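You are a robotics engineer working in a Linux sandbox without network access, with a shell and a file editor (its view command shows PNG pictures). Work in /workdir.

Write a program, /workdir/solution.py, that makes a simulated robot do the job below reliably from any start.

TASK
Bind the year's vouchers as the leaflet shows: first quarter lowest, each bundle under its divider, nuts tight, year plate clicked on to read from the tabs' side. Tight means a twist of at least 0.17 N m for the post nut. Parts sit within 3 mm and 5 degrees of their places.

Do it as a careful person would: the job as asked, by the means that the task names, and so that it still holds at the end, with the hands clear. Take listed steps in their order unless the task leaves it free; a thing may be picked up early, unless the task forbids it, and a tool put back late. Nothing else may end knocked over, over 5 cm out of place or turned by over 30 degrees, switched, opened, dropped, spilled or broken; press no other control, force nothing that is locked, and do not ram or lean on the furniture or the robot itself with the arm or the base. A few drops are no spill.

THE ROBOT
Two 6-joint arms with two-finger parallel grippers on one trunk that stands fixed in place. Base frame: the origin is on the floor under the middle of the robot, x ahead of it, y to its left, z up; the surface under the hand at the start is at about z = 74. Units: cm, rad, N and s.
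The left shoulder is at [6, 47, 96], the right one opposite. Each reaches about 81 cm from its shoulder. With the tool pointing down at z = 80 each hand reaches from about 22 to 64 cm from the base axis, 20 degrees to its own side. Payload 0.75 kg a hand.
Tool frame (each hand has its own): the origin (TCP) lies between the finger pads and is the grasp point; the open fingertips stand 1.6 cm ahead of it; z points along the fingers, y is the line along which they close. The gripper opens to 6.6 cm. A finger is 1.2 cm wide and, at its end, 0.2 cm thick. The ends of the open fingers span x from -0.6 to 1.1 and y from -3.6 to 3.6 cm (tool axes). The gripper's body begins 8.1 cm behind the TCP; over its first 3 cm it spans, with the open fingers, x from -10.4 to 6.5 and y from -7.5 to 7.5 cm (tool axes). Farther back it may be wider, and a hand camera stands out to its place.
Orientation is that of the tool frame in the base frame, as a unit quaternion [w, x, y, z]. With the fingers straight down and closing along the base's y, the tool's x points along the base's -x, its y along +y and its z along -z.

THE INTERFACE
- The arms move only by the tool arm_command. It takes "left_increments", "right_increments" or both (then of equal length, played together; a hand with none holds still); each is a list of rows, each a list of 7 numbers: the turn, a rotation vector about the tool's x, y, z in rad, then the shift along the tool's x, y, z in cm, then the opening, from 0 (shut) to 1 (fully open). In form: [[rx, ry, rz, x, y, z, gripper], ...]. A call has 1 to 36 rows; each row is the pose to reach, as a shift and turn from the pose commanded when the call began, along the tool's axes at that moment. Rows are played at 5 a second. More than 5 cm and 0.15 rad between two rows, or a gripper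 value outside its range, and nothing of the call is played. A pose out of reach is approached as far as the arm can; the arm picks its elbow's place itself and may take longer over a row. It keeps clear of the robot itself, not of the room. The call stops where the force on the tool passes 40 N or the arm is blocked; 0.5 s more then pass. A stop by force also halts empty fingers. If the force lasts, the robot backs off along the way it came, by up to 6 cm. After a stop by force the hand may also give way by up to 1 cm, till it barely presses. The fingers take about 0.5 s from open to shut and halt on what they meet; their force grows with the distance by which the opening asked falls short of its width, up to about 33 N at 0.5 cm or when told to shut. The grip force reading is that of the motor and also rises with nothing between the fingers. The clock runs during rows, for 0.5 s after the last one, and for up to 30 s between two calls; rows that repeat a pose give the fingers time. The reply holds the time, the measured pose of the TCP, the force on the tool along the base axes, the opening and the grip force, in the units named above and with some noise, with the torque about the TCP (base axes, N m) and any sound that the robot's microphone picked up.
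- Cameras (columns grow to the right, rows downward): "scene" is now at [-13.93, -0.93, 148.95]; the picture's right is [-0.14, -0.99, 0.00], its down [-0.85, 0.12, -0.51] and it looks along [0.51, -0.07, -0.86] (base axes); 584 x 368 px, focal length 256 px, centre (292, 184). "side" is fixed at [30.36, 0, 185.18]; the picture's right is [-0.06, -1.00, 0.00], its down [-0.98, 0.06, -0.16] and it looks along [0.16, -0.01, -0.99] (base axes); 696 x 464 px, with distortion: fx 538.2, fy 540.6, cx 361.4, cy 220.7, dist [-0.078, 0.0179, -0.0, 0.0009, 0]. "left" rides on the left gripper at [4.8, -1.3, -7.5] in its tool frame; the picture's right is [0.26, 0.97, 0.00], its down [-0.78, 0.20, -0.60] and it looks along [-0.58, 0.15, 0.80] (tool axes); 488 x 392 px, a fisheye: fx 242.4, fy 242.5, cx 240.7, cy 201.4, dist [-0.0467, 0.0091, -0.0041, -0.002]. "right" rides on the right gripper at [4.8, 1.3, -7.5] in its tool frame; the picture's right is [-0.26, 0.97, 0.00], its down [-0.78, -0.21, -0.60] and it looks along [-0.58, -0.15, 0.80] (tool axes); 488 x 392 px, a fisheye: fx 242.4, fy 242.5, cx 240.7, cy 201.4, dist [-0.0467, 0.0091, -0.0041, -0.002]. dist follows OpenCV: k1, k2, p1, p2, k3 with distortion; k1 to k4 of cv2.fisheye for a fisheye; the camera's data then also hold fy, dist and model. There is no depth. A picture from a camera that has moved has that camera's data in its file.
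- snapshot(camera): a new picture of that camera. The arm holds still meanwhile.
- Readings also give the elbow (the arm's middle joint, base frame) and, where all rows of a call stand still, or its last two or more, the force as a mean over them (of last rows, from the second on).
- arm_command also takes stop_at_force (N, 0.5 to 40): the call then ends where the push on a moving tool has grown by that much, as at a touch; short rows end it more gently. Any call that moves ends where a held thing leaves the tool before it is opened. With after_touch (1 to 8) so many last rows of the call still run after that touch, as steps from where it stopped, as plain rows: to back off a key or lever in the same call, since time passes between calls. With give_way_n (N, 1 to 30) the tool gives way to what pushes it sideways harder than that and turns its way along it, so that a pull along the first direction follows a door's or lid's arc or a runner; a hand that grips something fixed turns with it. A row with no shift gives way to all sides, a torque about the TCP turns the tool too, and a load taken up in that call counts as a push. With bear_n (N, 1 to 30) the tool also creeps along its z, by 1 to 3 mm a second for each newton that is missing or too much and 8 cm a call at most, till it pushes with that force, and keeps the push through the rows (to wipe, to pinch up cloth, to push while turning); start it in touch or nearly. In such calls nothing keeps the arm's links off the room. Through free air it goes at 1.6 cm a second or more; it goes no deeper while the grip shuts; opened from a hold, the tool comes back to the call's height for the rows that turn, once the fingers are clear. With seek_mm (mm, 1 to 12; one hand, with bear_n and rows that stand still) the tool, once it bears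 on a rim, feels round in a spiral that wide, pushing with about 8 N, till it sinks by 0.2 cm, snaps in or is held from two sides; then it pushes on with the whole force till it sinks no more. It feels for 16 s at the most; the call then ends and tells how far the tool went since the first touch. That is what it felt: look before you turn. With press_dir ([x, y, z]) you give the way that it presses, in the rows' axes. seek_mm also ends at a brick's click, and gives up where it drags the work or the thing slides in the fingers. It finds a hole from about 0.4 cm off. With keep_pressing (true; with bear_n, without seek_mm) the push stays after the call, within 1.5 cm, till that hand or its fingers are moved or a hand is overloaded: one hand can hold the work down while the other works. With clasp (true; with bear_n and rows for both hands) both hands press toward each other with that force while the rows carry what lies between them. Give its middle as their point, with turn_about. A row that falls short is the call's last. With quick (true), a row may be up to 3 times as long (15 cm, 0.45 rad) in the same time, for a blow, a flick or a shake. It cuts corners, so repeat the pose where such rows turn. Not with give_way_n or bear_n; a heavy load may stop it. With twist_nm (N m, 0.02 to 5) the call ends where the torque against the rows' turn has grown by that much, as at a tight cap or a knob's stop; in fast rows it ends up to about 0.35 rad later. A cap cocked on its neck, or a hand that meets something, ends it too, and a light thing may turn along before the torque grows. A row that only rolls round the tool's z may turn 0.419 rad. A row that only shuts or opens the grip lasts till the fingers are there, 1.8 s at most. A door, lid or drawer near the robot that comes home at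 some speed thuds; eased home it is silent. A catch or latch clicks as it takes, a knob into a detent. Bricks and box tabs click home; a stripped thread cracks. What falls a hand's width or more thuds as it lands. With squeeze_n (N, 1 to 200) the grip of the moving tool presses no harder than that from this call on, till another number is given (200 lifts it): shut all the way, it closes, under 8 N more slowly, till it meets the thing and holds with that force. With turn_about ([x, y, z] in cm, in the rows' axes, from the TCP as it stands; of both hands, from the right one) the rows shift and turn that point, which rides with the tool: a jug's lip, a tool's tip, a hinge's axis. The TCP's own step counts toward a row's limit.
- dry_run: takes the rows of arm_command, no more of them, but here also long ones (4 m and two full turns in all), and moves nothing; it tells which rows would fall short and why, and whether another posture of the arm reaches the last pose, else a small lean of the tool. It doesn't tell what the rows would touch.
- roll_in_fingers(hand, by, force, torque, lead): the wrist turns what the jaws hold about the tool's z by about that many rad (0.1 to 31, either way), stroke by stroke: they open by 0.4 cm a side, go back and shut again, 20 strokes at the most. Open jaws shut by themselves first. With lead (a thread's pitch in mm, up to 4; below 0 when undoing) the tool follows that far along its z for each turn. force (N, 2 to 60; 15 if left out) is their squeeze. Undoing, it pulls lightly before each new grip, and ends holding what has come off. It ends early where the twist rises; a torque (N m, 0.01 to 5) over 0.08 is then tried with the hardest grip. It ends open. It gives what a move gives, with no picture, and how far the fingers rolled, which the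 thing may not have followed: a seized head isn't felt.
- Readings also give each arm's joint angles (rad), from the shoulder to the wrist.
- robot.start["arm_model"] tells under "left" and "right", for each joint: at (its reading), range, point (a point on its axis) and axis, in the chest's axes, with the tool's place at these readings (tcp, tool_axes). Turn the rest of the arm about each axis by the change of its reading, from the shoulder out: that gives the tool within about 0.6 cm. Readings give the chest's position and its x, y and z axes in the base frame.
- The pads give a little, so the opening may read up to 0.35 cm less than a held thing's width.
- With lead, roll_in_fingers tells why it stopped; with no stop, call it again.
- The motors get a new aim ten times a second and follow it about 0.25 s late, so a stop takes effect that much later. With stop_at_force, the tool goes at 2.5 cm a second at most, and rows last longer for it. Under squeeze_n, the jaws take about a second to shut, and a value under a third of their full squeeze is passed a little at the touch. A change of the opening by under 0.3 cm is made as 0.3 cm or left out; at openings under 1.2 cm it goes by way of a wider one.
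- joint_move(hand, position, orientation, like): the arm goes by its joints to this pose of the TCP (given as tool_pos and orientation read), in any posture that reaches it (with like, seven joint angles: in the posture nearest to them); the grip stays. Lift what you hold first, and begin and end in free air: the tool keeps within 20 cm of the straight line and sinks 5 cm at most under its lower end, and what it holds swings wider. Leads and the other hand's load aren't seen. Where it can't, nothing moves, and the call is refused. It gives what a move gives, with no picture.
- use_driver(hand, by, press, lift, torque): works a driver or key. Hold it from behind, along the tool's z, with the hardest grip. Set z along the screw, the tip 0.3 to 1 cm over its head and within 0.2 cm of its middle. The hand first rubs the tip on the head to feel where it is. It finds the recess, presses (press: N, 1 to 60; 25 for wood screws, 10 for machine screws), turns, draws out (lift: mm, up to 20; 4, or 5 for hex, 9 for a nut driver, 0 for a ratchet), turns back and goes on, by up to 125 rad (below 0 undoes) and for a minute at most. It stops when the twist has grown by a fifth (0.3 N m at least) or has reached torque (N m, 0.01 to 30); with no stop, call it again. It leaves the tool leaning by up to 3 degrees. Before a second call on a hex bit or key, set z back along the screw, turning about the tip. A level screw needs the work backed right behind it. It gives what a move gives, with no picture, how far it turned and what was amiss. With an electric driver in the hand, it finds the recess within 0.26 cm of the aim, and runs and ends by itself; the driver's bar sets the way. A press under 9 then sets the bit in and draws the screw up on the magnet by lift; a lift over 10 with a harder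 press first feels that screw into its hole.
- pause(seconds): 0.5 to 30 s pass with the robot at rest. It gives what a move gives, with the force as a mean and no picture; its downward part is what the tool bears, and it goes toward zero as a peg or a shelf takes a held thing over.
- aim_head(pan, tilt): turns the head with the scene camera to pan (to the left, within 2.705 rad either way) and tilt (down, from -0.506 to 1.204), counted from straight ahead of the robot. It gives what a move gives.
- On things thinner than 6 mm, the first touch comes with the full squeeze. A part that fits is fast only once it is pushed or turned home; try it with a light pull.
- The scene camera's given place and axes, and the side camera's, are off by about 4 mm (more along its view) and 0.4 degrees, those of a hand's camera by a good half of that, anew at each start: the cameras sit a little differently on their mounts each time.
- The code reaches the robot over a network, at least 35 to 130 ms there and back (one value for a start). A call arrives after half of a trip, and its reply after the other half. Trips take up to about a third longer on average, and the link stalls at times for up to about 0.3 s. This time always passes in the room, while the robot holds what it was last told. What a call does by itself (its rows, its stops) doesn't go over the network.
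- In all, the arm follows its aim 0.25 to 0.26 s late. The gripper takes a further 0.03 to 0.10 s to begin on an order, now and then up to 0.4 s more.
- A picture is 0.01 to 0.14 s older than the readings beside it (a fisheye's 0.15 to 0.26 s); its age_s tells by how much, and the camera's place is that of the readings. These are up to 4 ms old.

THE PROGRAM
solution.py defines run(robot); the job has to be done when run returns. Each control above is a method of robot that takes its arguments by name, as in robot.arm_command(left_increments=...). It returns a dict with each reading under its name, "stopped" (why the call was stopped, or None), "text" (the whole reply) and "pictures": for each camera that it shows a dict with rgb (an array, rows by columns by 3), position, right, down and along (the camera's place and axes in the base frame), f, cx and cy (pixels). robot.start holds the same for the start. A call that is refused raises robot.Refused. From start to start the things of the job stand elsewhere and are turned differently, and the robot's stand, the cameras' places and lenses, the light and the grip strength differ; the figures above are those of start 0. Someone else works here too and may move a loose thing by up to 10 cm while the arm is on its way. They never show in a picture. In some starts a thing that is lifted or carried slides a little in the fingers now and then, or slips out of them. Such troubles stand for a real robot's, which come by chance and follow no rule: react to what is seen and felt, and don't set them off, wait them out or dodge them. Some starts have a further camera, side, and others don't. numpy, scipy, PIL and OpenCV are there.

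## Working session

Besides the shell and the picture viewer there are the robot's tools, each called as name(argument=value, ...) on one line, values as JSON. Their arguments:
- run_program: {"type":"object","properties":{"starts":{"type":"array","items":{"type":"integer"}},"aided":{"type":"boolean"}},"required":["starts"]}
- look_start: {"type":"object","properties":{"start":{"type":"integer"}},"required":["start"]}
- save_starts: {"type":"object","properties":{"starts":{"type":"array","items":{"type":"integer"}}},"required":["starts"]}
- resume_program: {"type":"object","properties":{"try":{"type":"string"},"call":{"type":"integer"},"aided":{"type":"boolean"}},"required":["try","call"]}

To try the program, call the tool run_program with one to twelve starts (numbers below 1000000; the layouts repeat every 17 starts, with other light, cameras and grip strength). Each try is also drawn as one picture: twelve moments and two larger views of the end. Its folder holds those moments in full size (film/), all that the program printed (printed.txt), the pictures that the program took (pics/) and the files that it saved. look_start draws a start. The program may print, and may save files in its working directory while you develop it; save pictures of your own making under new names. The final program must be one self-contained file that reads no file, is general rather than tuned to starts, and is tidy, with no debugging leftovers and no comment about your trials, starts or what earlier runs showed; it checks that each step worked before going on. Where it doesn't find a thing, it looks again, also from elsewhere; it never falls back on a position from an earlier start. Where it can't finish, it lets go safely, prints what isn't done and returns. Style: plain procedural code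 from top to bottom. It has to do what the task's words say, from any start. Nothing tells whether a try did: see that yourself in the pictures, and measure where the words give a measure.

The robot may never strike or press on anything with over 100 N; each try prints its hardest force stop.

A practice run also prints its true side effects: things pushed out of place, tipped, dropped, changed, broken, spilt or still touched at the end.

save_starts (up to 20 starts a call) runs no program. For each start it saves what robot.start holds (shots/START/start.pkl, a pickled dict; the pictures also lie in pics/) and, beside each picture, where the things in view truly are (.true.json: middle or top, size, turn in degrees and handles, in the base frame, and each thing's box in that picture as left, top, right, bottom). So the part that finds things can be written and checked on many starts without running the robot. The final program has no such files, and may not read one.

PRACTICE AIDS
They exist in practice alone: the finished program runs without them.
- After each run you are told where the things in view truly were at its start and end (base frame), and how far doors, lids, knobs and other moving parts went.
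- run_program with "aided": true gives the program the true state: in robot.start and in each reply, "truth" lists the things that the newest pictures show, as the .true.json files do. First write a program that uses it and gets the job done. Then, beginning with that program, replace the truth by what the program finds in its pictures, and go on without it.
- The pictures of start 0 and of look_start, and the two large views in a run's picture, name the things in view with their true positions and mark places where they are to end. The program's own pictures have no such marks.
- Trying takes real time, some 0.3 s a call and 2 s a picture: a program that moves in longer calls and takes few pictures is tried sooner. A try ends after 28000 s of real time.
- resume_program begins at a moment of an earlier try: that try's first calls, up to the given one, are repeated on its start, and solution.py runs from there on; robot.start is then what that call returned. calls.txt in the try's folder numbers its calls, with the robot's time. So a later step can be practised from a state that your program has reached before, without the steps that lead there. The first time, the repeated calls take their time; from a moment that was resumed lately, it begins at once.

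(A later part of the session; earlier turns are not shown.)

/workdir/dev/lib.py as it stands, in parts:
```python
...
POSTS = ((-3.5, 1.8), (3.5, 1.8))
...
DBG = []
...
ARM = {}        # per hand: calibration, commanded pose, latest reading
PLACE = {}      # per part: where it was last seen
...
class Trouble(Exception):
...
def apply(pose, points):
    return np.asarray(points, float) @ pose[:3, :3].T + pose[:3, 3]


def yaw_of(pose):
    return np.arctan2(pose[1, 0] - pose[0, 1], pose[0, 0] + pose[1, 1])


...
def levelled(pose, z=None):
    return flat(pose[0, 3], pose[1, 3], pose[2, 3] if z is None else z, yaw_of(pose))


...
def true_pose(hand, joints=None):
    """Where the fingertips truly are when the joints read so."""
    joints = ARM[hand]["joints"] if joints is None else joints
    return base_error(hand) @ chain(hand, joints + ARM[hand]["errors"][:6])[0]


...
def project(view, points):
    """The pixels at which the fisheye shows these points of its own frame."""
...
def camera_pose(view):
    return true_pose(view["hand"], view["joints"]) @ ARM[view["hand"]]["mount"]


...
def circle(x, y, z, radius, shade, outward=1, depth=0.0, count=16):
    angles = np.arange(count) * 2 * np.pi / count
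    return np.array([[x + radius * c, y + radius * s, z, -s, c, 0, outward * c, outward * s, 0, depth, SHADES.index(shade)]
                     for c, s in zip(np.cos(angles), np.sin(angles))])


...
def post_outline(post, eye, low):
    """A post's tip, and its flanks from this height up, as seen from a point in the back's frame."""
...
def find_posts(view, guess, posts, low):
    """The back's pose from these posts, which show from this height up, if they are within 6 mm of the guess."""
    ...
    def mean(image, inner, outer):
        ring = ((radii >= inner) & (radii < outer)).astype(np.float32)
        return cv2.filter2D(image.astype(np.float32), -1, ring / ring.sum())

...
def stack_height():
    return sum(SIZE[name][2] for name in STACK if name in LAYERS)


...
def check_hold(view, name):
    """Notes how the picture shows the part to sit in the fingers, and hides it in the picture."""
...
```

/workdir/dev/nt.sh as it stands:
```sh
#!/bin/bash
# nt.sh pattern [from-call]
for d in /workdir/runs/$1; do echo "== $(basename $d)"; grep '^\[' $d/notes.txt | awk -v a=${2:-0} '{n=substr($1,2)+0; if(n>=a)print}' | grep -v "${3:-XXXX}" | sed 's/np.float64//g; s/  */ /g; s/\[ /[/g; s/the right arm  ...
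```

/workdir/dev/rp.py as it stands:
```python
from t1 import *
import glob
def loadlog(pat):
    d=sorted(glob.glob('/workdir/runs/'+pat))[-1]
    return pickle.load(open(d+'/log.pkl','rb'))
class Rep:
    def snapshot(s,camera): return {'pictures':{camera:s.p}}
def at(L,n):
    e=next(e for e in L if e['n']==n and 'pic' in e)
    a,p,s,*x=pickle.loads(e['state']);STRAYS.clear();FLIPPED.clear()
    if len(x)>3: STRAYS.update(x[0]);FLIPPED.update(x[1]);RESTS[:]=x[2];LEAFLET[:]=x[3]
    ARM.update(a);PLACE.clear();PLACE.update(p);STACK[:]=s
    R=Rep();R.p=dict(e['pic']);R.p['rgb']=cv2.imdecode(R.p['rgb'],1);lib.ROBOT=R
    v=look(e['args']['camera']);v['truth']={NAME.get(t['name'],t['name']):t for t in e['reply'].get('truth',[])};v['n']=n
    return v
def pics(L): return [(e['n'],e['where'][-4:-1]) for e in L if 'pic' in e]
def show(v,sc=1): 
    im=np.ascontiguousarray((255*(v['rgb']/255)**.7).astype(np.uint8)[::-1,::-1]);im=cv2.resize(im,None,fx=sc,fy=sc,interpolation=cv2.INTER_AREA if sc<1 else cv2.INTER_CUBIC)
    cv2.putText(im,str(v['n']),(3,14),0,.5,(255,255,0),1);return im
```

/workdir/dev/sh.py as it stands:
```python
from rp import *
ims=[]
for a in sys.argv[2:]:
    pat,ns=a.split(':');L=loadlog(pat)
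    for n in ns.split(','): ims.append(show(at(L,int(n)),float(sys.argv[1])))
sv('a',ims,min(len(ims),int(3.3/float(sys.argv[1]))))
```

```bash
cd /workdir; dev/nt.sh '030_*' 36 CHECKP
```

```text
== 030_start14
[43] take right back lean 0.00 off 0.4 True 5.96 [39.25 -6.82 74.47 81.42 0. ]
[53] put_down right back [29.5 -1.5 74.4 90. 0. ]
[63] take right red bundle lean 0.15 off 0.4 True 5.6 [66.96 -43.98 75.12 24.3 0. ]
[65] STOPPED arm_command stopped in row 4 (right hand): the held thing left the tool
[65] RECOVER stopped in row 4 (right hand): the held thing left the tool
[76] locate red bundle [66.09 -43.93 75.03 25.15 0. ] ([65.5, -44.3, 74.5], 24.0, 0)
[88] take right red bundle lean 0.15 off 0.4 True 5.6 [65.98 -43.86 75.14 24.85 0. ]
[91] RELEASED red bundle ['travel', 'rise', 'follow'] [65.65 -43.8 79.6 ]
[91] RECOVER released on purpose
[100] locate red bundle [65.19 -44.01 75.01 25.74 0. ] ([64.7, -44.4, 74.5], 25.0, 0)
[108] take right red bundle lean 0.15 off 0.4 True 5.6 [65.11 -43.95 75.13 25.49 0. ]
[130] DONE red bundle ([29.3, -1.7, 75.0], 89.0, 0) ([29.2, -1.7, 78.1], 90.0, 0)
[139] take left red divider lean 0.00 off -0.4 True 5.64 [45.91 17.03 75.45 -176.82 0. ]
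[141] RELEASED red divider ['travel', 'rise', 'follow'] [45.63 17.43 78.59]
[141] RECOVER released on purpose
[154] locate red divider [45.47 17.46 75.38 -176.94 0. ] ([45.4, 17.6, 75.3], -177.0, 0)
[162] take left red divider lean 0.00 off -0.4 True 5.64 [45.4 17.42 75.45 -177.01 0. ]
[206] DONE red divider ([29.8, -1.6, 75.7], 89.0, 0) ([29.1, -1.6, 78.1], 89.0, 0)
[220] take right yellow bundle lean 0.72 off -0.3 True 5.62 [63.28 -13.98 75.44 160.54 0. ]
[226] RELEASED yellow bundle ['g', 'put_down', 'follow'] [50.44 -17.76 78.48]
[226] put_down TROUBLE released on purpose
[226] RECOVER released on purpose
[236] locate yellow bundle [50.23 -17.82 75.51 178.96 0. ] ([49.9, -18.1, 74.7], 179.0, 0)
[249] take right yellow bundle lean 0.00 off -0.4 True 5.62 [50.22 -17.77 75.45 178.93 0. ]
[270] DONE yellow bundle ([29.1, -1.6, 76.5], 89.0, 0) ([29.1, -1.7, 78.1], 89.0, 0)
[283] take left yellow divider lean 0.60 off 0.8 True 5.64 [64.07 11.91 75.46 174.29 0. ]
[287] RELEASED yellow divider ['aim_at_pegs', 'travel', 'follow'] [58.02 7.85 82.87]
[287] RECOVER released on purpose
[300] locate yellow divider [59.01 7.39 75.46 152.52 9.75] ([59.1, 7.4, 75.3], 153.0, 10)
[312] take left yellow divider lean 0.45 off 1.6 True 5.7 [59.03 7.4 75.45 152.49 9.59]
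[331] DONE yellow divider ([29.6, -1.8, 77.3], 89.0, 0) ([29.1, -1.7, 78.1], 89.0, 0)
[331] END t=429 cpu=24
== 030_start3
[43] take right back lean 0.00 off -0.4 True 5.96 [42.15 -11.64 74.44 -93.74 0. ]
[54] put_down right back [29.5 -1.5 74.4 90. 0. ]
[65] take right red bundle lean 0.00 off 0.4 True 5.63 [36.16 -27.1 75.1 6.43 0. ]
[71] RELEASED red bundle ['thread', 'aim_at_pegs', 'follow'] [35.54 0.63 88.86]
[71] RECOVER released on purpose
[99] locate red bundle [36.7 0.41 78.51 78.61 34.77] FLIPPED ([35.6, 0.0, 74.5], 90.0, 0)
[126] locate red bundle [36.76 0.49 78.54 78.62 34.5 ] FLIPPED ([35.6, 0.0, 74.5], 90.0, 0)
[126] take right red bundle lean 0.00 off 0.4 False 6.59 [36.76 0.49 78.54 78.62 34.5 ]
[148] locate red bundle [36.66 0.36 78.47 78.61 34.74] FLIPPED ([35.6, 0.0, 74.5], 90.0, 0)
[148] take right red bundle lean 0.00 off -0.4 False 6.59 [36.66 0.36 78.47 78.61 34.74]
[175] locate red bundle [36.64 0.11 78.22 78.22 35.13] FLIPPED ([35.6, 0.0, 74.5], 90.0, 0)
[175] take right red bundle lean 0.15 off 0.4 False 6.59 [36.64 0.11 78.22 78.22 35.13]
[202] locate red bundle [36.7 0.32 78.44 78.25 35.06] FLIPPED ([35.6, 0.0, 74.5], 90.0, 0)
[202] take right red bundle lean 0.15 off -0.4 False 6.59 [36.7 0.32 78.44 78.25 35.06]
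[229] locate red bundle [36.7 0.36 78.5 78.21 35.22] FLIPPED ([35.6, 0.0, 74.5], 90.0, 0)
[229] take right red bundle lean 0.30 off -0.4 False 6.59 [36.7 0.36 78.5 78.21 35.22]
[256] locate red bundle [36.73 0.5 78.53 78.61 34.29] FLIPPED ([35.6, 0.0, 74.5], 90.0, 0)
[256] take right red bundle lean 0.00 off 3.9 False 6.59 [36.73 0.5 78.53 78.61 34.29]
[278] locate red bundle [36.65 0.23 78.46 78.16 35.74] FLIPPED ([35.6, 0.0, 74.5], 90.0, 0)
[278] take right red bundle lean 0.00 off -3.1 False 6.59 [36.65 0.23 78.46 78.16 35.74]
[387] locate TROUBLE the red bundle is nowhere to be seen
[387] take TROUBLE the red bundle is nowhere to be seen
[387] RECOVER the red bundle is nowhere to be seen
[416] locate red bundle [37.22 1.71 79.94 78.31 35.53] FLIPPED ([35.6, 0.0, 74.5], 90.0, 0)
[438] locate red bundle [36.53 -0.19 78.05 78.54 35.68] FLIPPED ([35.6, 0.0, 74.5], 90.0, 0)
[438] take right red bundle lean 0.15 off 1.4 False 6.59 [36.53 -0.19 78.05 78.54 35.68]
[467] locate red bundle [36.73 0.25 78.48 78.05 35.52] FLIPPED ([35.6, 0.0, 74.5], 90.0, 0)
[467] take right red bundle lean 0.00 off -2.4 False 6.59 [36.73 0.25 78.48 78.05 35.52]
[494] locate red bundle [36.71 0.34 78.46 78.4 35.21] FLIPPED ([35.6, 0.0, 74.5], 90.0, 0)
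[494] take right red bundle lean 0.45 off -0.4 False 6.59 [36.71 0.34 78.46 78.4 35.21]
[521] locate red bundle [36.61 -0.02 78.12 78.38 34.97] FLIPPED ([35.6, 0.0, 74.5], 90.0, 0)
[521] take right red bundle lean 0.00 off 0.4 False 6.59 [36.61 -0.02 78.12 78.38 34.97]
[549] locate red bundle [36.54 -0.15 77.95 78.54 34.93] FLIPPED ([35.6, 0.0, 74.5], 90.0, 0)
[549] take right red bundle lean 0.15 off -1.6 False 6.59 [36.54 -0.15 77.95 78.54 34.93]
[578] locate red bundle [36.72 0.31 78.42 78.38 35.23] FLIPPED ([35.6, 0.0, 74.5], 90.0, 0)
[578] take right red bundle lean 0.30 off -2.4 False 6.59 [36.72 0.31 78.42 78.38 35.23]
[605] locate red bundle [36.95 1.13 79. 79.4 33.24] FLIPPED ([35.6, 0.0, 74.5], 90.0, 0)
[605] take right red bundle lean 0.00 off -0.4 False 6.59 [36.95 1.13 79. 79.4 33.24]
[709] locate TROUBLE the red bundle is nowhere to be seen
[709] take TROUBLE the red bundle is nowhere to be seen
[709] RECOVER the red bundle is nowhere to be seen
[734] locate red bundle [36.68 0.21 78.4 78.7 35.54] FLIPPED ([35.6, 0.0, 74.5], 90.0, 0)
[761] locate red bundle [36.64 0.19 78.35 78.53 35.16] FLIPPED ([35.6, 0.0, 74.5], 90.0, 0)
[761] take right red bundle lean 0.15 off -3.9 False 6.59 [36.64 0.19 78.35 78.53 35.16]
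[786] locate red bundle [36.54 -0.08 78. 78.57 34.85] FLIPPED ([35.6, 0.0, 74.5], 90.0, 0)
[786] take left red bundle lean 0.60 off -0.3 False 6.59 [36.54 -0.08 78. 78.57 34.85]
[815] locate red bundle [36.76 0.43 78.59 78.22 35.32] FLIPPED ([35.6, 0.0, 74.5], 90.0, 0)
[815] take right red bundle lean 0.60 off -0.3 False 6.59 [36.76 0.43 78.59 78.22 35.32]
[842] locate red bundle [36.71 0.37 78.57 78. 34.98] FLIPPED ([35.6, 0.0, 74.5], 90.0, 0)
[842] take right red bundle lean 0.15 off 0.4 False 6.59 [36.71 0.37 78.57 78. 34.98]
[869] locate red bundle [36.62 0.06 78.18 78.26 35.12] FLIPPED ([35.6, 0.0, 74.5], 90.0, 0)
[869] take right red bundle lean 0.15 off -0.4 False 6.59 [36.62 0.06 78.18 78.26 35.12]
[894] locate red bundle [36.64 0.1 78.26 78.5 35.26] FLIPPED ([35.6, 0.0, 74.5], 90.0, 0)
[894] take left red bundle lean 0.72 off -0.3 False 6.59 [36.64 0.1 78.26 78.5 35.26]
[921] locate red bundle [36.72 0.33 78.48 78.45 35.16] FLIPPED ([35.6, 0.0, 74.5], 90.0, 0)
[921] take right red bundle lean 0.30 off 3.1 False 6.59 [36.72 0.33 78.48 78.45 35.16]
[946] locate red bundle [36.7 0.31 78.48 78.04 35.26] FLIPPED ([35.6, 0.0, 74.5], 90.0, 0)
[946] take left red bundle lean 0.45 off 1.6 False 6.59 [36.7 0.31 78.48 78.04 35.26]
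[973] locate red bundle [36.7 0.37 78.37 78.86 34.07] FLIPPED ([35.6, 0.0, 74.5], 90.0, 0)
[973] take right red bundle lean 0.30 off -0.4 False 6.59 [36.7 0.37 78.37 78.86 34.07]
[1000] locate red bundle [36.71 0.3 78.41 78.59 35.06] FLIPPED ([35.6, 0.0, 74.5], 90.0, 0)
[1000] take right red bundle lean 0.45 off -3.9 False 6.59 [36.71 0.3 78.41 78.59 35.06]
[1027] locate red bundle [36.71 0.39 78.54 78.39 35.12] FLIPPED ([35.6, 0.0, 74.5], 90.0, 0)
[1027] take right red bundle lean 0.45 off 3.1 False 6.59 [36.71 0.39 78.54 78.39 35.12]
[1054] locate red bundle [36.71 0.2 78.4 78.26 35.62] FLIPPED ([35.6, 0.0, 74.5], 90.0, 0)
[1054] take right red bundle lean 0.00 off 3.9 False 6.59 [36.71 0.2 78.4 78.26 35.62]
[1081] locate red bundle [36.76 0.33 78.54 78.1 35.19] FLIPPED ([35.6, 0.0, 74.5], 90.0, 0)
[1081] take right red bundle lean 0.72 off -1.3 False 6.59 [36.76 0.33 78.54 78.1 35.19]
[1108] locate red bundle [36.69 0.26 78.43 78.14 35.03] FLIPPED ([35.6, 0.0, 74.5], 90.0, 0)
[1108] take right red bundle lean 0.60 off 1.7 False 6.59 [36.69 0.26 78.43 78.14 35.03]
[1108] RECOVER the red bundle can't be taken
[1137] locate red bundle [36.71 0.31 78.51 78.42 35.39] FLIPPED ([35.6, 0.0, 74.5], 90.0, 0)
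[1164] locate red bundle [36.61 0.19 78.36 78.3 35.07] FLIPPED ([35.6, 0.0, 74.5], 90.0, 0)
[1164] take right red bundle lean 0.00 off -3.1 False 6.59 [36.61 0.19 78.36 78.3 35.07]
[1191] locate red bundle [36.71 0.26 78.47 77.77 35.69] FLIPPED ([35.6, 0.0, 74.5], 90.0, 0)
[1191] take right red bundle lean 0.00 off 3.1 False 6.59 [36.71 0.26 78.47 77.77 35.69]
[1218] locate red bundle [36.65 0.26 78.41 78.33 35.29] FLIPPED ([35.6, 0.0, 74.5], 90.0, 0)
[1218] take right red bundle lean 0.45 off -0.4 False 6.59 [36.65 0.26 78.41 78.33 35.29]
[1246] locate red bundle [36.72 0.27 78.51 77.93 35.93] FLIPPED ([35.6, 0.0, 74.5], 90.0, 0)
[1246] take right red bundle lean 0.00 off -3.9 False 6.59 [36.72 0.27 78.51 77.93 35.93]
[1271] locate red bundle [35.78 -2.09 75.77 78.98 33.27] FLIPPED ([35.6, 0.0, 74.5], 90.0, 0)
[1271] take left red bundle lean 0.60 off 3.2 False 6.59 [35.78 -2.09 75.77 78.98 33.27]
[1297] locate red bundle [37.4 1.59 80.36 -107.01 51.04] FLIPPED ([35.6, 0.0, 74.5], 90.0, 0)
[1297] take left red bundle lean 0.60 off -0.3 False 6.59 [37.4 1.59 80.36 -107.01 51.04]
[1321] locate red bundle [37.25 1.32 80.09 -107.13 51.31] FLIPPED ([35.6, 0.0, 74.5], 90.0, 0)
[1321] take right red bundle lean 0.15 off 0.4 False 6.59 [37.25 1.32 80.09 -107.13 51.31]
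[1343] locate red bundle [37.76 2.4 81.4 -104.73 49.58] FLIPPED ([35.6, 0.0, 74.5], 90.0, 0)
[1343] take right red bundle lean 0.00 off -2.4 False 6.59 [37.76 2.4 81.4 -104.73 49.58]
[1364] locate red bundle [36.64 0.16 78.31 78.29 35.37] FLIPPED ([35.6, 0.0, 74.5], 90.0, 0)
[1364] take right red bundle lean 0.00 off 0.4 False 6.59 [36.64 0.16 78.31 78.29 35.37]
[1391] locate red bundle [36.67 0.24 78.41 78.35 35.24] FLIPPED ([35.6, 0.0, 74.5], 90.0, 0)
[1391] take right red bundle lean 0.60 off -3.8 False 6.59 [36.67 0.24 78.41 78.35 35.24]
[1418] locate red bundle [36.71 0.25 78.42 78.3 35.26] FLIPPED ([35.6, 0.0, 74.5], 90.0, 0)
[1418] take right red bundle lean 0.15 off 3.9 False 6.59 [36.71 0.25 78.42 78.3 35.26]
[1445] locate red bundle [36.66 0.28 78.5 78.29 35.35] FLIPPED ([35.6, 0.0, 74.5], 90.0, 0)
[1445] take right red bundle lean 0.15 off -3.1 False 6.59 [36.66 0.28 78.5 78.29 35.35]
[1472] locate red bundle [36.71 0.3 78.45 78.2 35.09] FLIPPED ([35.6, 0.0, 74.5], 90.0, 0)
[1472] take right red bundle lean 0.15 off -3.9 False 6.59 [36.71 0.3 78.45 78.2 35.09]
[1497] locate red bundle [36.7 0.3 78.52 78.27 35.27] FLIPPED ([35.6, 0.0, 74.5], 90.0, 0)
[1497] take left red bundle lean 0.60 off -0.3 False 6.59 [36.7 0.3 78.52 78.27 35.27]
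[1497] RECOVER the red bundle can't be taken
[1526] locate red bundle [36.72 0.32 78.49 78.25 35.29] FLIPPED ([35.6, 0.0, 74.5], 90.0, 0)
[1553] locate red bundle [36.66 -0.04 78.29 78.78 36.52] FLIPPED ([35.6, 0.0, 74.5], 90.0, 0)
[1553] take right red bundle lean 0.15 off 3.1 False 6.59 [36.66 -0.04 78.29 78.78 36.52]
[1581] locate red bundle [36.55 -0.15 78.07 78.29 35.34] FLIPPED ([35.6, 0.0, 74.5], 90.0, 0)
[1581] take left red bundle lean 0.72 off 3.2 False 6.59 [36.55 -0.15 78.07 78.29 35.34]
[1610] locate red bundle [36.7 0.29 78.55 77.87 35.65] FLIPPED ([35.6, 0.0, 74.5], 90.0, 0)
[1610] take right red bundle lean 0.30 off -2.4 False 6.59 [36.7 0.29 78.55 77.87 35.65]
[1635] locate red bundle [36.69 0.2 78.4 77.9 35.56] FLIPPED ([35.6, 0.0, 74.5], 90.0, 0)
[1635] take left red bundle lean 0.72 off -0.3 False 6.59 [36.69 0.2 78.4 77.9 35.56]
[1662] locate red bundle [36.65 0.16 78.45 78.17 35.72] FLIPPED ([35.6, 0.0, 74.5], 90.0, 0)
[1662] take right red bundle lean 0.72 off -3.8 False 6.59 [36.65 0.16 78.45 78.17 35.72]
[1689] locate red bundle [36.73 0.28 78.53 78.12 35.5 ] FLIPPED ([35.6, 0.0, 74.5], 90.0, 0)
[1689] take right red bundle lean 0.30 off 3.1 False 6.59 [36.73 0.28 78.53 78.12 35.5 ]
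[1716] locate red bundle [36.69 0.18 78.46 78.17 35.51] FLIPPED ([35.6, 0.0, 74.5], 90.0, 0)
[1716] take right red bundle lean 0.60 off -1.3 False 6.59 [36.69 0.18 78.46 78.17 35.51]
[1824] locate TROUBLE the red bundle is nowhere to be seen
[1824] take TROUBLE the red bundle is nowhere to be seen
[1824] RECOVER the red bundle is nowhere to be seen
[1936] locate TROUBLE the red bundle is nowhere to be seen
[1936] RECOVER the red bundle is nowhere to be seen
[1936] Traceback (most recent call last):
[1936] END t=4069 cpu=471
== 030_start7
[43] take right back lean 0.00 off 0.4 True 5.98 [37.1 -3.08 74.47 69.14 0. ]
[54] put_down right back [35.5 0. 74.4 90. 0. ]
[63] take right red bundle lean 0.00 off -0.4 True 5.62 [35.3 -37.33 75.08 -152.64 0. ]
[70] RELEASED red bundle ['aim_at_pegs', 'settle', 'follow'] [35.59 -0.07 84.24]
[70] RECOVER released on purpose
[80] locate red bundle [39.75 -0.39 75.49 85.74 0. ] FLIPPED ([40.1, -0.5, 74.9], 85.0, 173)
[91] take right red bundle lean 0.00 off 0.4 True 5.62 [39.81 -0.4 75.51 85.38 6.05]
[102] put_down right red bundle [44. -39. 75.1 -74.06 0. ]
[110] take right red bundle lean 0.72 off -5.7 True 5.62 [43.88 -39.02 74.98 -74.26 0. ]
[118] locate red bundle [48.35 -54.79 74.89 104.63 0. ] ([48.4, -54.9, 74.5], 104.0, 0)
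[118] tip_over right red bundle
[126] take right red bundle lean 0.00 off -0.4 True 5.62 [48.39 -54.62 75.06 104.72 0. ]
[147] DONE red bundle ([36.1, -0.1, 75.0], 89.0, 0) ([36.0, -0.1, 78.1], 89.0, 0)
[156] take left red divider lean 0.00 off -0.4 True 5.65 [44.42 28.06 75.43 165.46 0. ]
[162] RELEASED red divider ['thread', 'aim_at_pegs', 'follow'] [34.2 -0.8 84.02]
[162] RECOVER released on purpose
[173] locate red divider [40.19 -0.03 75.14 90.67 20.97] FLIPPED ([40.0, -0.2, 75.3], 90.0, 160)
[184] take right red divider lean 0.30 off 0.4 True 5.63 [40.15 0.02 75.19 90.58 19.96]
[185] STOPPED arm_command stopped in row 3 (right hand): the held thing left the tool
[185] put_down TROUBLE stopped in row 3 (right hand): the held thing left the tool
[185] RECOVER stopped in row 3 (right hand): the held thing left the tool
[198] locate red divider [39.36 -0.33 75.43 88.1 25.8 ] FLIPPED ([39.2, -0.5, 75.5], 88.0, 156)
[211] take TROUBLE the fingers missed the red divider
[211] RECOVER the fingers missed the red divider
[223] locate red divider [38.01 -0.6 75.73 88.71 0. ] FLIPPED ([37.8, -0.7, 75.7], 88.0, 180)
[234] take right red divider lean 0.00 off 0.4 True 5.65 [38.06 -0.57 75.79 88.61 0. ]
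[244] put_down right red divider [44. -39. 74.2 97.83 0. ]
[256] take right red divider lean 0.72 off 5.7 True 5.65 [43.89 -38.91 74.04 97.89 0. ]
[264] locate red divider [46.17 -53.81 74.02 -79.8 0. ] ([45.6, -54.1, 74.1], -80.0, 0)
[264] tip_over right red divider
[272] take right red divider lean 0.00 off 0.4 True 5.65 [46.25 -53.72 74.14 -79.74 0. ]
[300] RECOVER the place for the red divider can't be made out
[309] put_down right red divider [29. -21. 74.2 48.8 0. ]
[316] locate red divider [28.98 -21.16 74.13 48.83 0. ] ([29.6, -21.6, 74.1], 48.0, 0)
[326] take right red divider lean 0.00 off 0.4 True 5.63 [28.96 -21.09 74.16 48.78 0. ]
[369] STOPPED arm_command stopped in row 5 (right hand): the held thing left the tool
[369] RECOVER stopped in row 5 (right hand): the held thing left the tool
[383] locate red divider [35.05 -0.42 79.12 94.77 26.57] ([35.8, -0.5, 78.9], 93.0, 26)
[387] take right red divider lean 0.00 off -0.4 False 6.61 [34.98 -0.3 79.13 -85.17 26.37]
[391] take right red divider lean 0.15 off -0.4 False 6.61 [35.03 -0.44 79.14 94.96 26.68]
[412] take right red divider lean 0.00 off -0.7 True 5.63 [35.01 -0.44 79.14 94.93 26.24]
[420] DONE red divider ([36.2, -0.6, 75.7], 92.0, 0) ([35.6, -0.5, 78.1], 94.0, 0)
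[436] take left yellow bundle lean 0.60 off -0.3 True 5.63 [58.17 3.62 75.39 163.67 0. ]
[442] RELEASED yellow bundle ['thread', 'aim_at_pegs', 'follow'] [36.48 -0.03 85.85]
[442] RECOVER released on purpose
[452] locate yellow bundle [36.87 0.4 77.21 91.79 0. ] ([37.3, 0.2, 76.5], 92.0, 0)
[464] take right yellow bundle lean 0.00 off -0.6 True 5.63 [36.86 0.33 77.21 91.99 0. ]
[502] RECOVER the place for the yellow bundle can't be made out
[512] put_down right yellow bundle [29. -21. 75.4 48.45 0. ]
[519] locate yellow bundle [28.87 -21.25 75.43 48.35 0. ] ([29.1, -21.3, 74.7], 48.0, 0)
[530] take right yellow bundle lean 0.00 off 0.4 True 5.63 [28.87 -21.21 75.39 48.33 0. ]
[603] RECOVER the yellow bundle does not go over the posts
[612] put_down right yellow bundle [29. -21. 75.4 48.52 0. ]
[619] locate yellow bundle [28.99 -21.05 75.42 48.4 0. ] ([29.2, -21.2, 74.7], 48.0, 0)
[630] take right yellow bundle lean 0.00 off 0.4 True 5.63 [28.97 -21.02 75.4 48.45 0. ]
[678] DONE yellow bundle ([35.4, -0.8, 76.5], 94.0, 0) ([35.5, -0.7, 78.1], 94.0, 0)
[693] take left yellow divider lean 0.30 off 0.7 True 5.65 [64.4 19.02 75.43 169.68 0. ]
[701] RELEASED yellow divider ['thread', 'aim_at_pegs', 'settle'] [35.34 0.49 82.57]
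[701] RECOVER released on purpose
[712] locate yellow divider [36.87 -0.82 77.34 98.47 0. ] ([37.7, -0.9, 77.3], 98.0, 0)
[721] take left yellow divider lean 0.00 off 0.7 True 5.67 [36.86 -0.76 77.39 98.49 0. ]
[761] RECOVER the place for the yellow divider can't be made out
[772] put_down left yellow divider [44.43 28.05 75.4 165.42 0. ]
[782] locate yellow divider [44.51 27.91 75.44 165.48 0. ] ([45.2, 28.2, 75.3], 165.0, 0)
[790] take left yellow divider lean 0.00 off 0.7 True 5.65 [44.49 27.93 75.47 165.46 0. ]
[812] DONE yellow divider ([35.8, -0.4, 77.3], 94.0, 0) ([35.3, -0.5, 78.1], 94.0, 0)
[812] END t=1227 cpu=46
```

```bash
cd /workdir/dev; python3 - <<'EOF'
from rp import *
L=loadlog('030_start3');print([p for p in pics(L) if 66<p[0]<105])
L=loadlog('030_start7');print([(p[0],p[1][1][:5]) for p in pics(L) if 272<p[0]<302 or 464<p[0]<503 or 530<p[0]<604 or 721<p[0]<762])
EOF
```

```text
[(69, ['add_layer', 'thread', 'aim_at_pegs']), (76, ['carry_out', 'recover', 'look_at_binder']), (80, ['recover', 'g', 'locate']), (84, ['recover', 'g', 'locate']), (87, ['recover', 'g', 'locate']), (91, ['recover', 'g', 'locate']), (95, ['recover', 'g', 'locate']), (99, ['recover', 'g', 'locate']), (103, ['g', 'take', 'confirm_place'])]
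[(277, 'threa'), (288, 'threa'), (290, 'threa'), (294, 'threa'), (296, 'threa'), (298, 'threa'), (300, 'threa'), (468, 'threa'), (475, 'threa'), (477, 'threa'), (481, 'threa'), (490, 'threa'), (492, 'threa'), (496, 'threa'), (498, 'threa'), (500, 'threa'), (502, 'threa'), (533, 'threa'), (542, 'threa'), (544, 'threa'), (548, 'threa'), (555, 'threa'), (557, 'threa'), (561, 'threa'), (563, 'threa'), (566, 'threa'), (575, 'threa'), (577, 'threa'), (581, 'threa'), (586, 'threa'), (588, 'threa'), (592, 'threa'), (599, 'threa'), (601, 'threa'), (725, 'threa'), (735, 'threa'), (741, 'threa'), (748, 'threa'), (750, 'threa'), (754, 'threa'), (756, 'threa'), (759, 'threa'), (761, 'threa')]
```

```bash
cd /workdir/dev; python3 sh.py 0.8 030_start3:69,76,80,99 030_start7:277,290,294,298,481,496,548,754
```

```text
(no output)
```

View /workdir/pics/a.png

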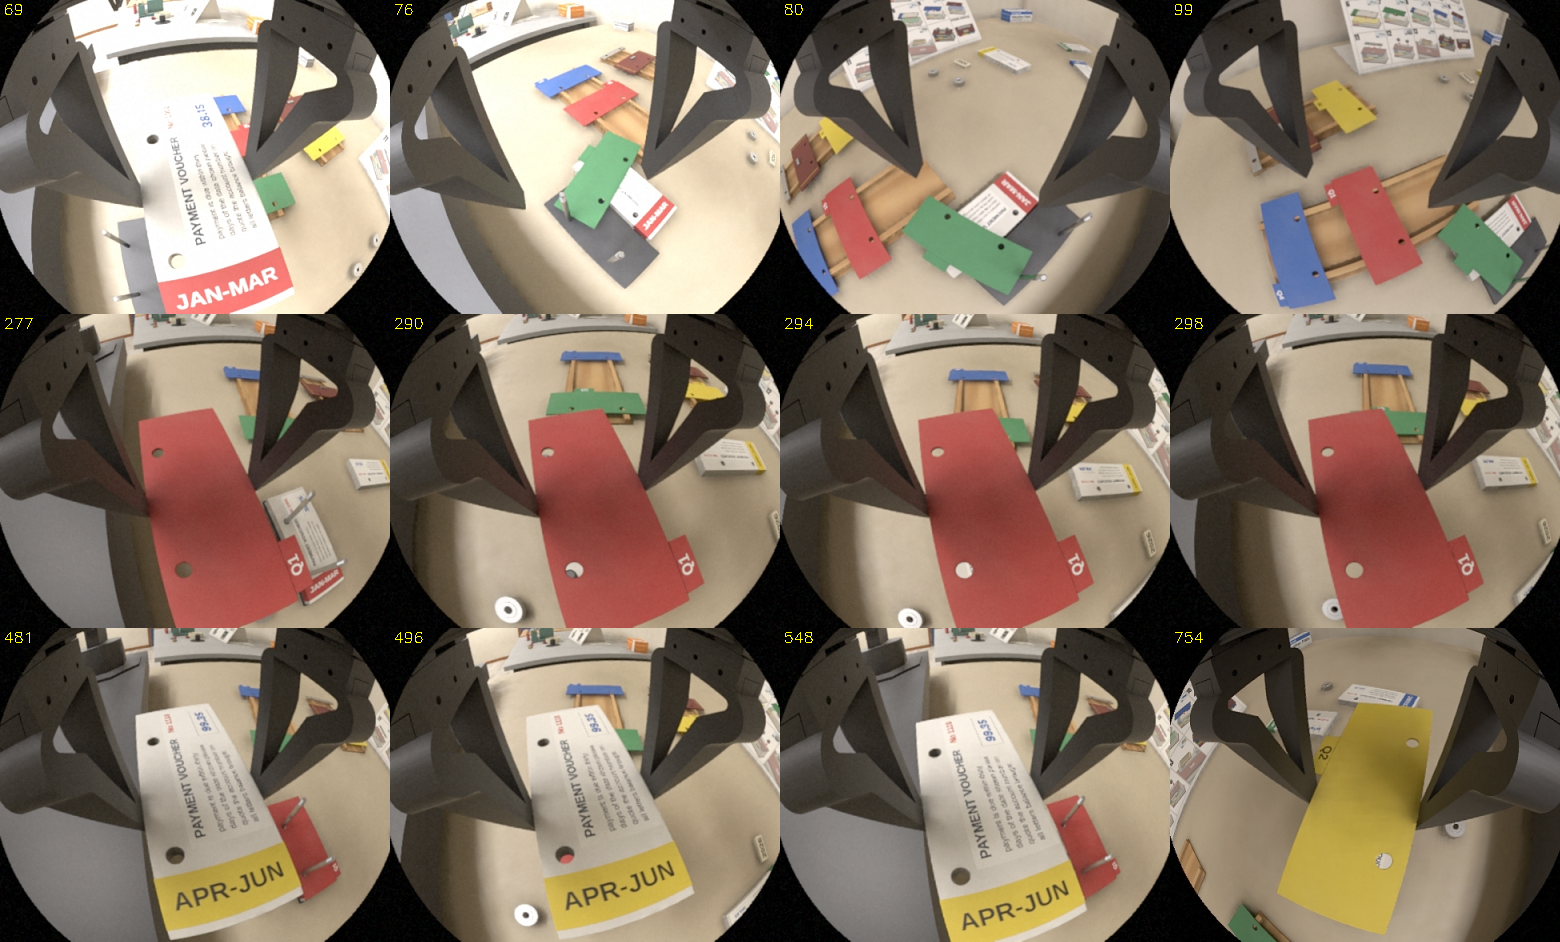

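```bash
cd /workdir/dev; cat > u2.py <<'EOF'
from rp import *
L=loadlog(sys.argv[1]);a,b=int(sys.argv[2]),int(sys.argv[3]);name=sys.argv[4]
for n,w in pics(L):
    if a<=n<=b:
        v=at(L,n);t=v['truth'];h=v['hand'];e=next(e for e in L if e['n']==n)
        held=true_pose(h,v['joints'])@ARM[h]['held'] if 'held' in ARM[h] else np.eye(4)
        f=lambda T:np.r_[T[:3,3],np.degrees(yaw_of(T))].round(2)
        print(n,e['where'][-3][:8],'back',f(PLACE['back']),'true',(t['back']['centre'][:2],t['back']['yaw']) if 'back' in t else None,'| part',f(held),(t[name]['centre'],t[name]['yaw'],t[name]['tilt']) if name in t else None,e['reply'][h+'_force'][2])
EOF
python3 u2.py 030_start7 464 680 'yellow bundle'
```

```text
Traceback (most recent call last):
  File "/workdir/dev/u2.py", line 8, in <module>
    print(n,e['where'][-3][:8],'back',f(PLACE['back']),'true',(t['back']['centre'][:2],t['back']['yaw']) if 'back' in t else None,'| part',f(held),(t[name]['centre'],t[name]['yaw'],t[name]['tilt']) if name in t else None,e['reply'][h+'_force'][2])
                                                                                                                                                                                                                             ~~~~~~~~~~^^^^^^^^^^^^
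KeyError: 'right_force'
```

```bash
cd /workdir/dev; sed -i "s/e\['reply'\]\[h+'_force'\]\[2\]/ARM[h]['force'][2]/" u2.py; python3 u2.py 030_start7 530 680 'yellow bundle' | sed 's/  */ /g'
```

```text
533 thread back [35.22 -0.55 74.38 93.24] true ([35.5, -0.6], 93.0) | part [24.45 2.46 87.18 93.1 ] ([25.0, 2.5, 86.5], 92.0, 1) -2.5
542 thread back [35.19 -0.46 74.41 93.79] true ([35.5, -0.7], 94.0) | part [35.2 -0.45 83.98 94.03] ([35.6, -0.6, 83.2], 93.0, 0) 0.9
544 thread back [35.19 -0.46 74.41 93.79] true ([35.5, -0.7], 94.0) | part [35.35 -0.26 83.67 94.19] ([35.7, -0.4, 82.9], 94.0, 1) 13.5
548 thread back [35.19 -0.46 74.41 93.79] true ([35.5, -0.7], 94.0) | part [21.59 0.61 89.65 94.04] ([22.0, 0.6, 88.9], 94.0, 1) -0.5
555 thread back [34.97 -0.64 74.38 90.91] true ([35.5, -0.7], 94.0) | part [34.97 -0.71 83.81 91.25] ([35.4, -0.8, 83.1], 91.0, 0) 1.0
557 thread back [34.97 -0.64 74.38 90.91] true ([35.5, -0.7], 94.0) | part [35.12 -0.5 83.62 91.76] ([35.5, -0.6, 82.9], 91.0, 0) 14.2
561 thread back [34.97 -0.64 74.38 90.91] true ([35.5, -0.7], 94.0) | part [35.3 0.54 87.83 90.79] ([35.7, 0.5, 87.1], 90.0, 2) -0.2
563 thread back [34.97 -0.64 74.38 90.91] true ([35.5, -0.7], 94.0) | part [32.84 4.34 86.32 91.02] ([33.3, 4.3, 85.6], 91.0, 1) -1.6
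566 thread back [34.97 -0.64 74.38 90.91] true ([35.5, -0.7], 94.0) | part [21.07 5.45 89.49 90.69] ([21.6, 5.4, 88.8], 90.0, 1) -0.1
575 thread back [34.98 -0.63 74.32 90.17] true ([35.5, -0.7], 94.0) | part [34.96 -0.66 83.76 90.23] ([35.3, -0.8, 83.0], 90.0, 0) 1.1
577 thread back [34.98 -0.63 74.32 90.17] true ([35.5, -0.7], 94.0) | part [35.07 -0.54 83.6 90.6 ] ([35.4, -0.7, 82.9], 90.0, 0) 16.3
581 thread back [34.98 -0.63 74.32 90.17] true ([35.5, -0.7], 94.0) | part [23.23 3.61 86.75 90.24] ([23.7, 3.6, 86.0], 90.0, 0) -1.6
586 thread back [35.01 -0.6 74.29 90.42] true ([35.5, -0.7], 94.0) | part [35.05 -0.61 83.71 90.14] ([35.5, -0.8, 83.0], 90.0, 0) 0.2
588 thread back [35.01 -0.6 74.29 90.42] true ([35.5, -0.7], 94.0) | part [35.16 -0.49 83.67 90.4 ] ([35.6, -0.6, 82.9], 90.0, 1) 15.1
592 thread back [35.01 -0.6 74.29 90.42] true ([35.5, -0.7], 94.0) | part [21.21 1.71 89.41 90.32] ([21.7, 1.7, 88.7], 90.0, 1) -1.4
599 thread back [35.02 -0.65 74.29 90.28] true ([35.5, -0.7], 94.0) | part [35.06 -0.66 83.76 90.03] ([35.4, -0.8, 83.0], 90.0, 0) 0.1
601 thread back [35.02 -0.65 74.29 90.28] true ([35.5, -0.7], 94.0) | part [35.23 -0.4 83.62 90.05] ([35.6, -0.5, 82.9], 90.0, 0) 15.8
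606 g back [35.02 -0.65 74.29 90.28] true ([35.5, -0.7], 94.0) | part [ 29.44 -20.43 85.08 48.85] ([29.7, -20.5, 84.3], 48.0, 2) -1.9
616 recover back [35.02 -0.65 74.29 90.28] true ([35.5, -0.7], 94.0) | part [0. 0. 0. 0.] ([29.2, -21.2, 74.7], 48.0, 0) -0.7
619 g back [35.17 -0.64 74.29 93.31] true ([35.5, -0.7], 94.0) | part [0. 0. 0. 0.] ([29.2, -21.2, 74.7], 48.0, 0) -1.4
622 take back [35.17 -0.64 74.29 93.31] true ([35.5, -0.7], 94.0) | part [0. 0. 0. 0.] ([29.2, -21.2, 74.7], 48.0, 0) 1.3
624 take back [35.17 -0.64 74.29 93.31] true ([35.5, -0.7], 94.0) | part [0. 0. 0. 0.] ([29.2, -21.2, 74.7], 48.0, 0) 1.7
633 thread back [35.17 -0.64 74.29 93.31] true ([35.5, -0.7], 94.0) | part [24.24 2.44 86.92 92.7 ] ([24.8, 2.4, 86.2], 92.0, 1) -1.0
640 thread back [35.01 -0.6 74.3 90.62] true ([35.5, -0.7], 94.0) | part [34.95 -0.58 83.89 90.46] ([35.4, -0.7, 83.2], 90.0, 1) 0.4
642 thread back [35.01 -0.6 74.3 90.62] true ([35.5, -0.7], 94.0) | part [35.09 -0.26 83.65 91. ] ([35.5, -0.4, 82.9], 91.0, 0) 14.6
646 thread back [35.01 -0.6 74.3 90.62] true ([35.5, -0.7], 94.0) | part [21.31 4.67 89.26 90.65] ([21.8, 4.6, 88.5], 90.0, 1) -0.9
650 thread back [35.05 -0.64 74.25 90.21] true ([35.5, -0.7], 94.0) | part [35.04 -0.59 83.75 90.3 ] ([35.4, -0.7, 83.0], 90.0, 0) 0.8
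652 thread back [35.05 -0.64 74.25 90.21] true ([35.5, -0.7], 94.0) | part [35.19 -0.35 83.62 90.47] ([35.6, -0.5, 82.9], 90.0, 0) 16.2
657 thread back [35.05 -0.64 74.25 90.21] true ([35.5, -0.7], 94.0) | part [38.2 1.41 89.14 90.4 ] ([38.6, 1.3, 88.4], 90.0, 2) -0.7
666 thread back [35.1 -0.63 74.32 94.23] true ([35.5, -0.7], 94.0) | part [35.04 -0.64 83.77 94.48] ([35.4, -0.8, 83.0], 94.0, 0) 0.5
668 thread back [35.1 -0.63 74.32 94.23] true ([35.5, -0.7], 94.0) | part [35.09 -0.69 82.65 94.59] ([35.5, -0.8, 81.9], 94.0, 1) 0.9
678 carry_ou back [35.1 -0.63 74.32 94.23] true ([35.5, -0.7], 94.0) | part [0. 0. 0. 0.] ([35.4, -0.8, 76.5], 94.0, 0) -3.1
```

```bash
cd /workdir/dev; cat > u3.py <<'EOF'
from rp import *
ims=[]
for a in sys.argv[1:]:
  pat,ns=a.split(':');L=loadlog(pat)
  for n in ns.split(','):
    v=at(L,int(n));name=ARM[v['hand']].get('load')
    if 'held' in ARM[v['hand']]: check_hold(v,name)
    b=find_posts(v,levelled(PLACE['back']),POSTS,stack_height());print(n,np.array(DBG),None if b is None else np.r_[b[:3,3],np.degrees(yaw_of(b))],v['truth']['back']['yaw'])
    b=PLACE['back'] if b is None else b
    pose=inv(camera_pose(v))@b;S=5
    im=cv2.resize(v['rgb'].astype(np.uint8),None,fx=S,fy=S,interpolation=cv2.INTER_CUBIC)
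    for p in POSTS:
        px=(project(v,apply(pose,post_outline(p,inv(pose)[:3,3],stack_height())[:,:3]))+.5)*S-.5
        j=im.copy()
        for q in px: cv2.circle(j,tuple(q.round().astype(int).tolist()),1,(0,255,0),-1)
        c=px[:20].mean(0).astype(int)+200;j=np.pad(j,((200,200),(200,200),(0,0)));ims.append(j[c[1]-110:c[1]+110,c[0]-110:c[0]+110][::-1,::-1])
sv('a',ims,6)
EOF
python3 u3.py 030_start7:533,548,566,581,633,657
```

```text
533 [0.6  0.58 0.53 0.88] [35.19 -0.46 74.41 93.79] 93.0
548 [0.6  0.59 0.64 1.  ] [34.97 -0.64 74.38 90.91] 94.0
566 [0.58 0.55 0.59 1.  ] [34.98 -0.63 74.32 90.17] 94.0
581 [0.58 0.55 0.55 1.  ] [35.01 -0.6  74.29 90.42] 94.0
633 [0.61 0.57 0.55 0.89] [35.01 -0.6  74.3  90.62] 94.0
657 [0.58 0.54 0.79 0.78] [35.1  -0.63 74.32 94.23] 94.0
```

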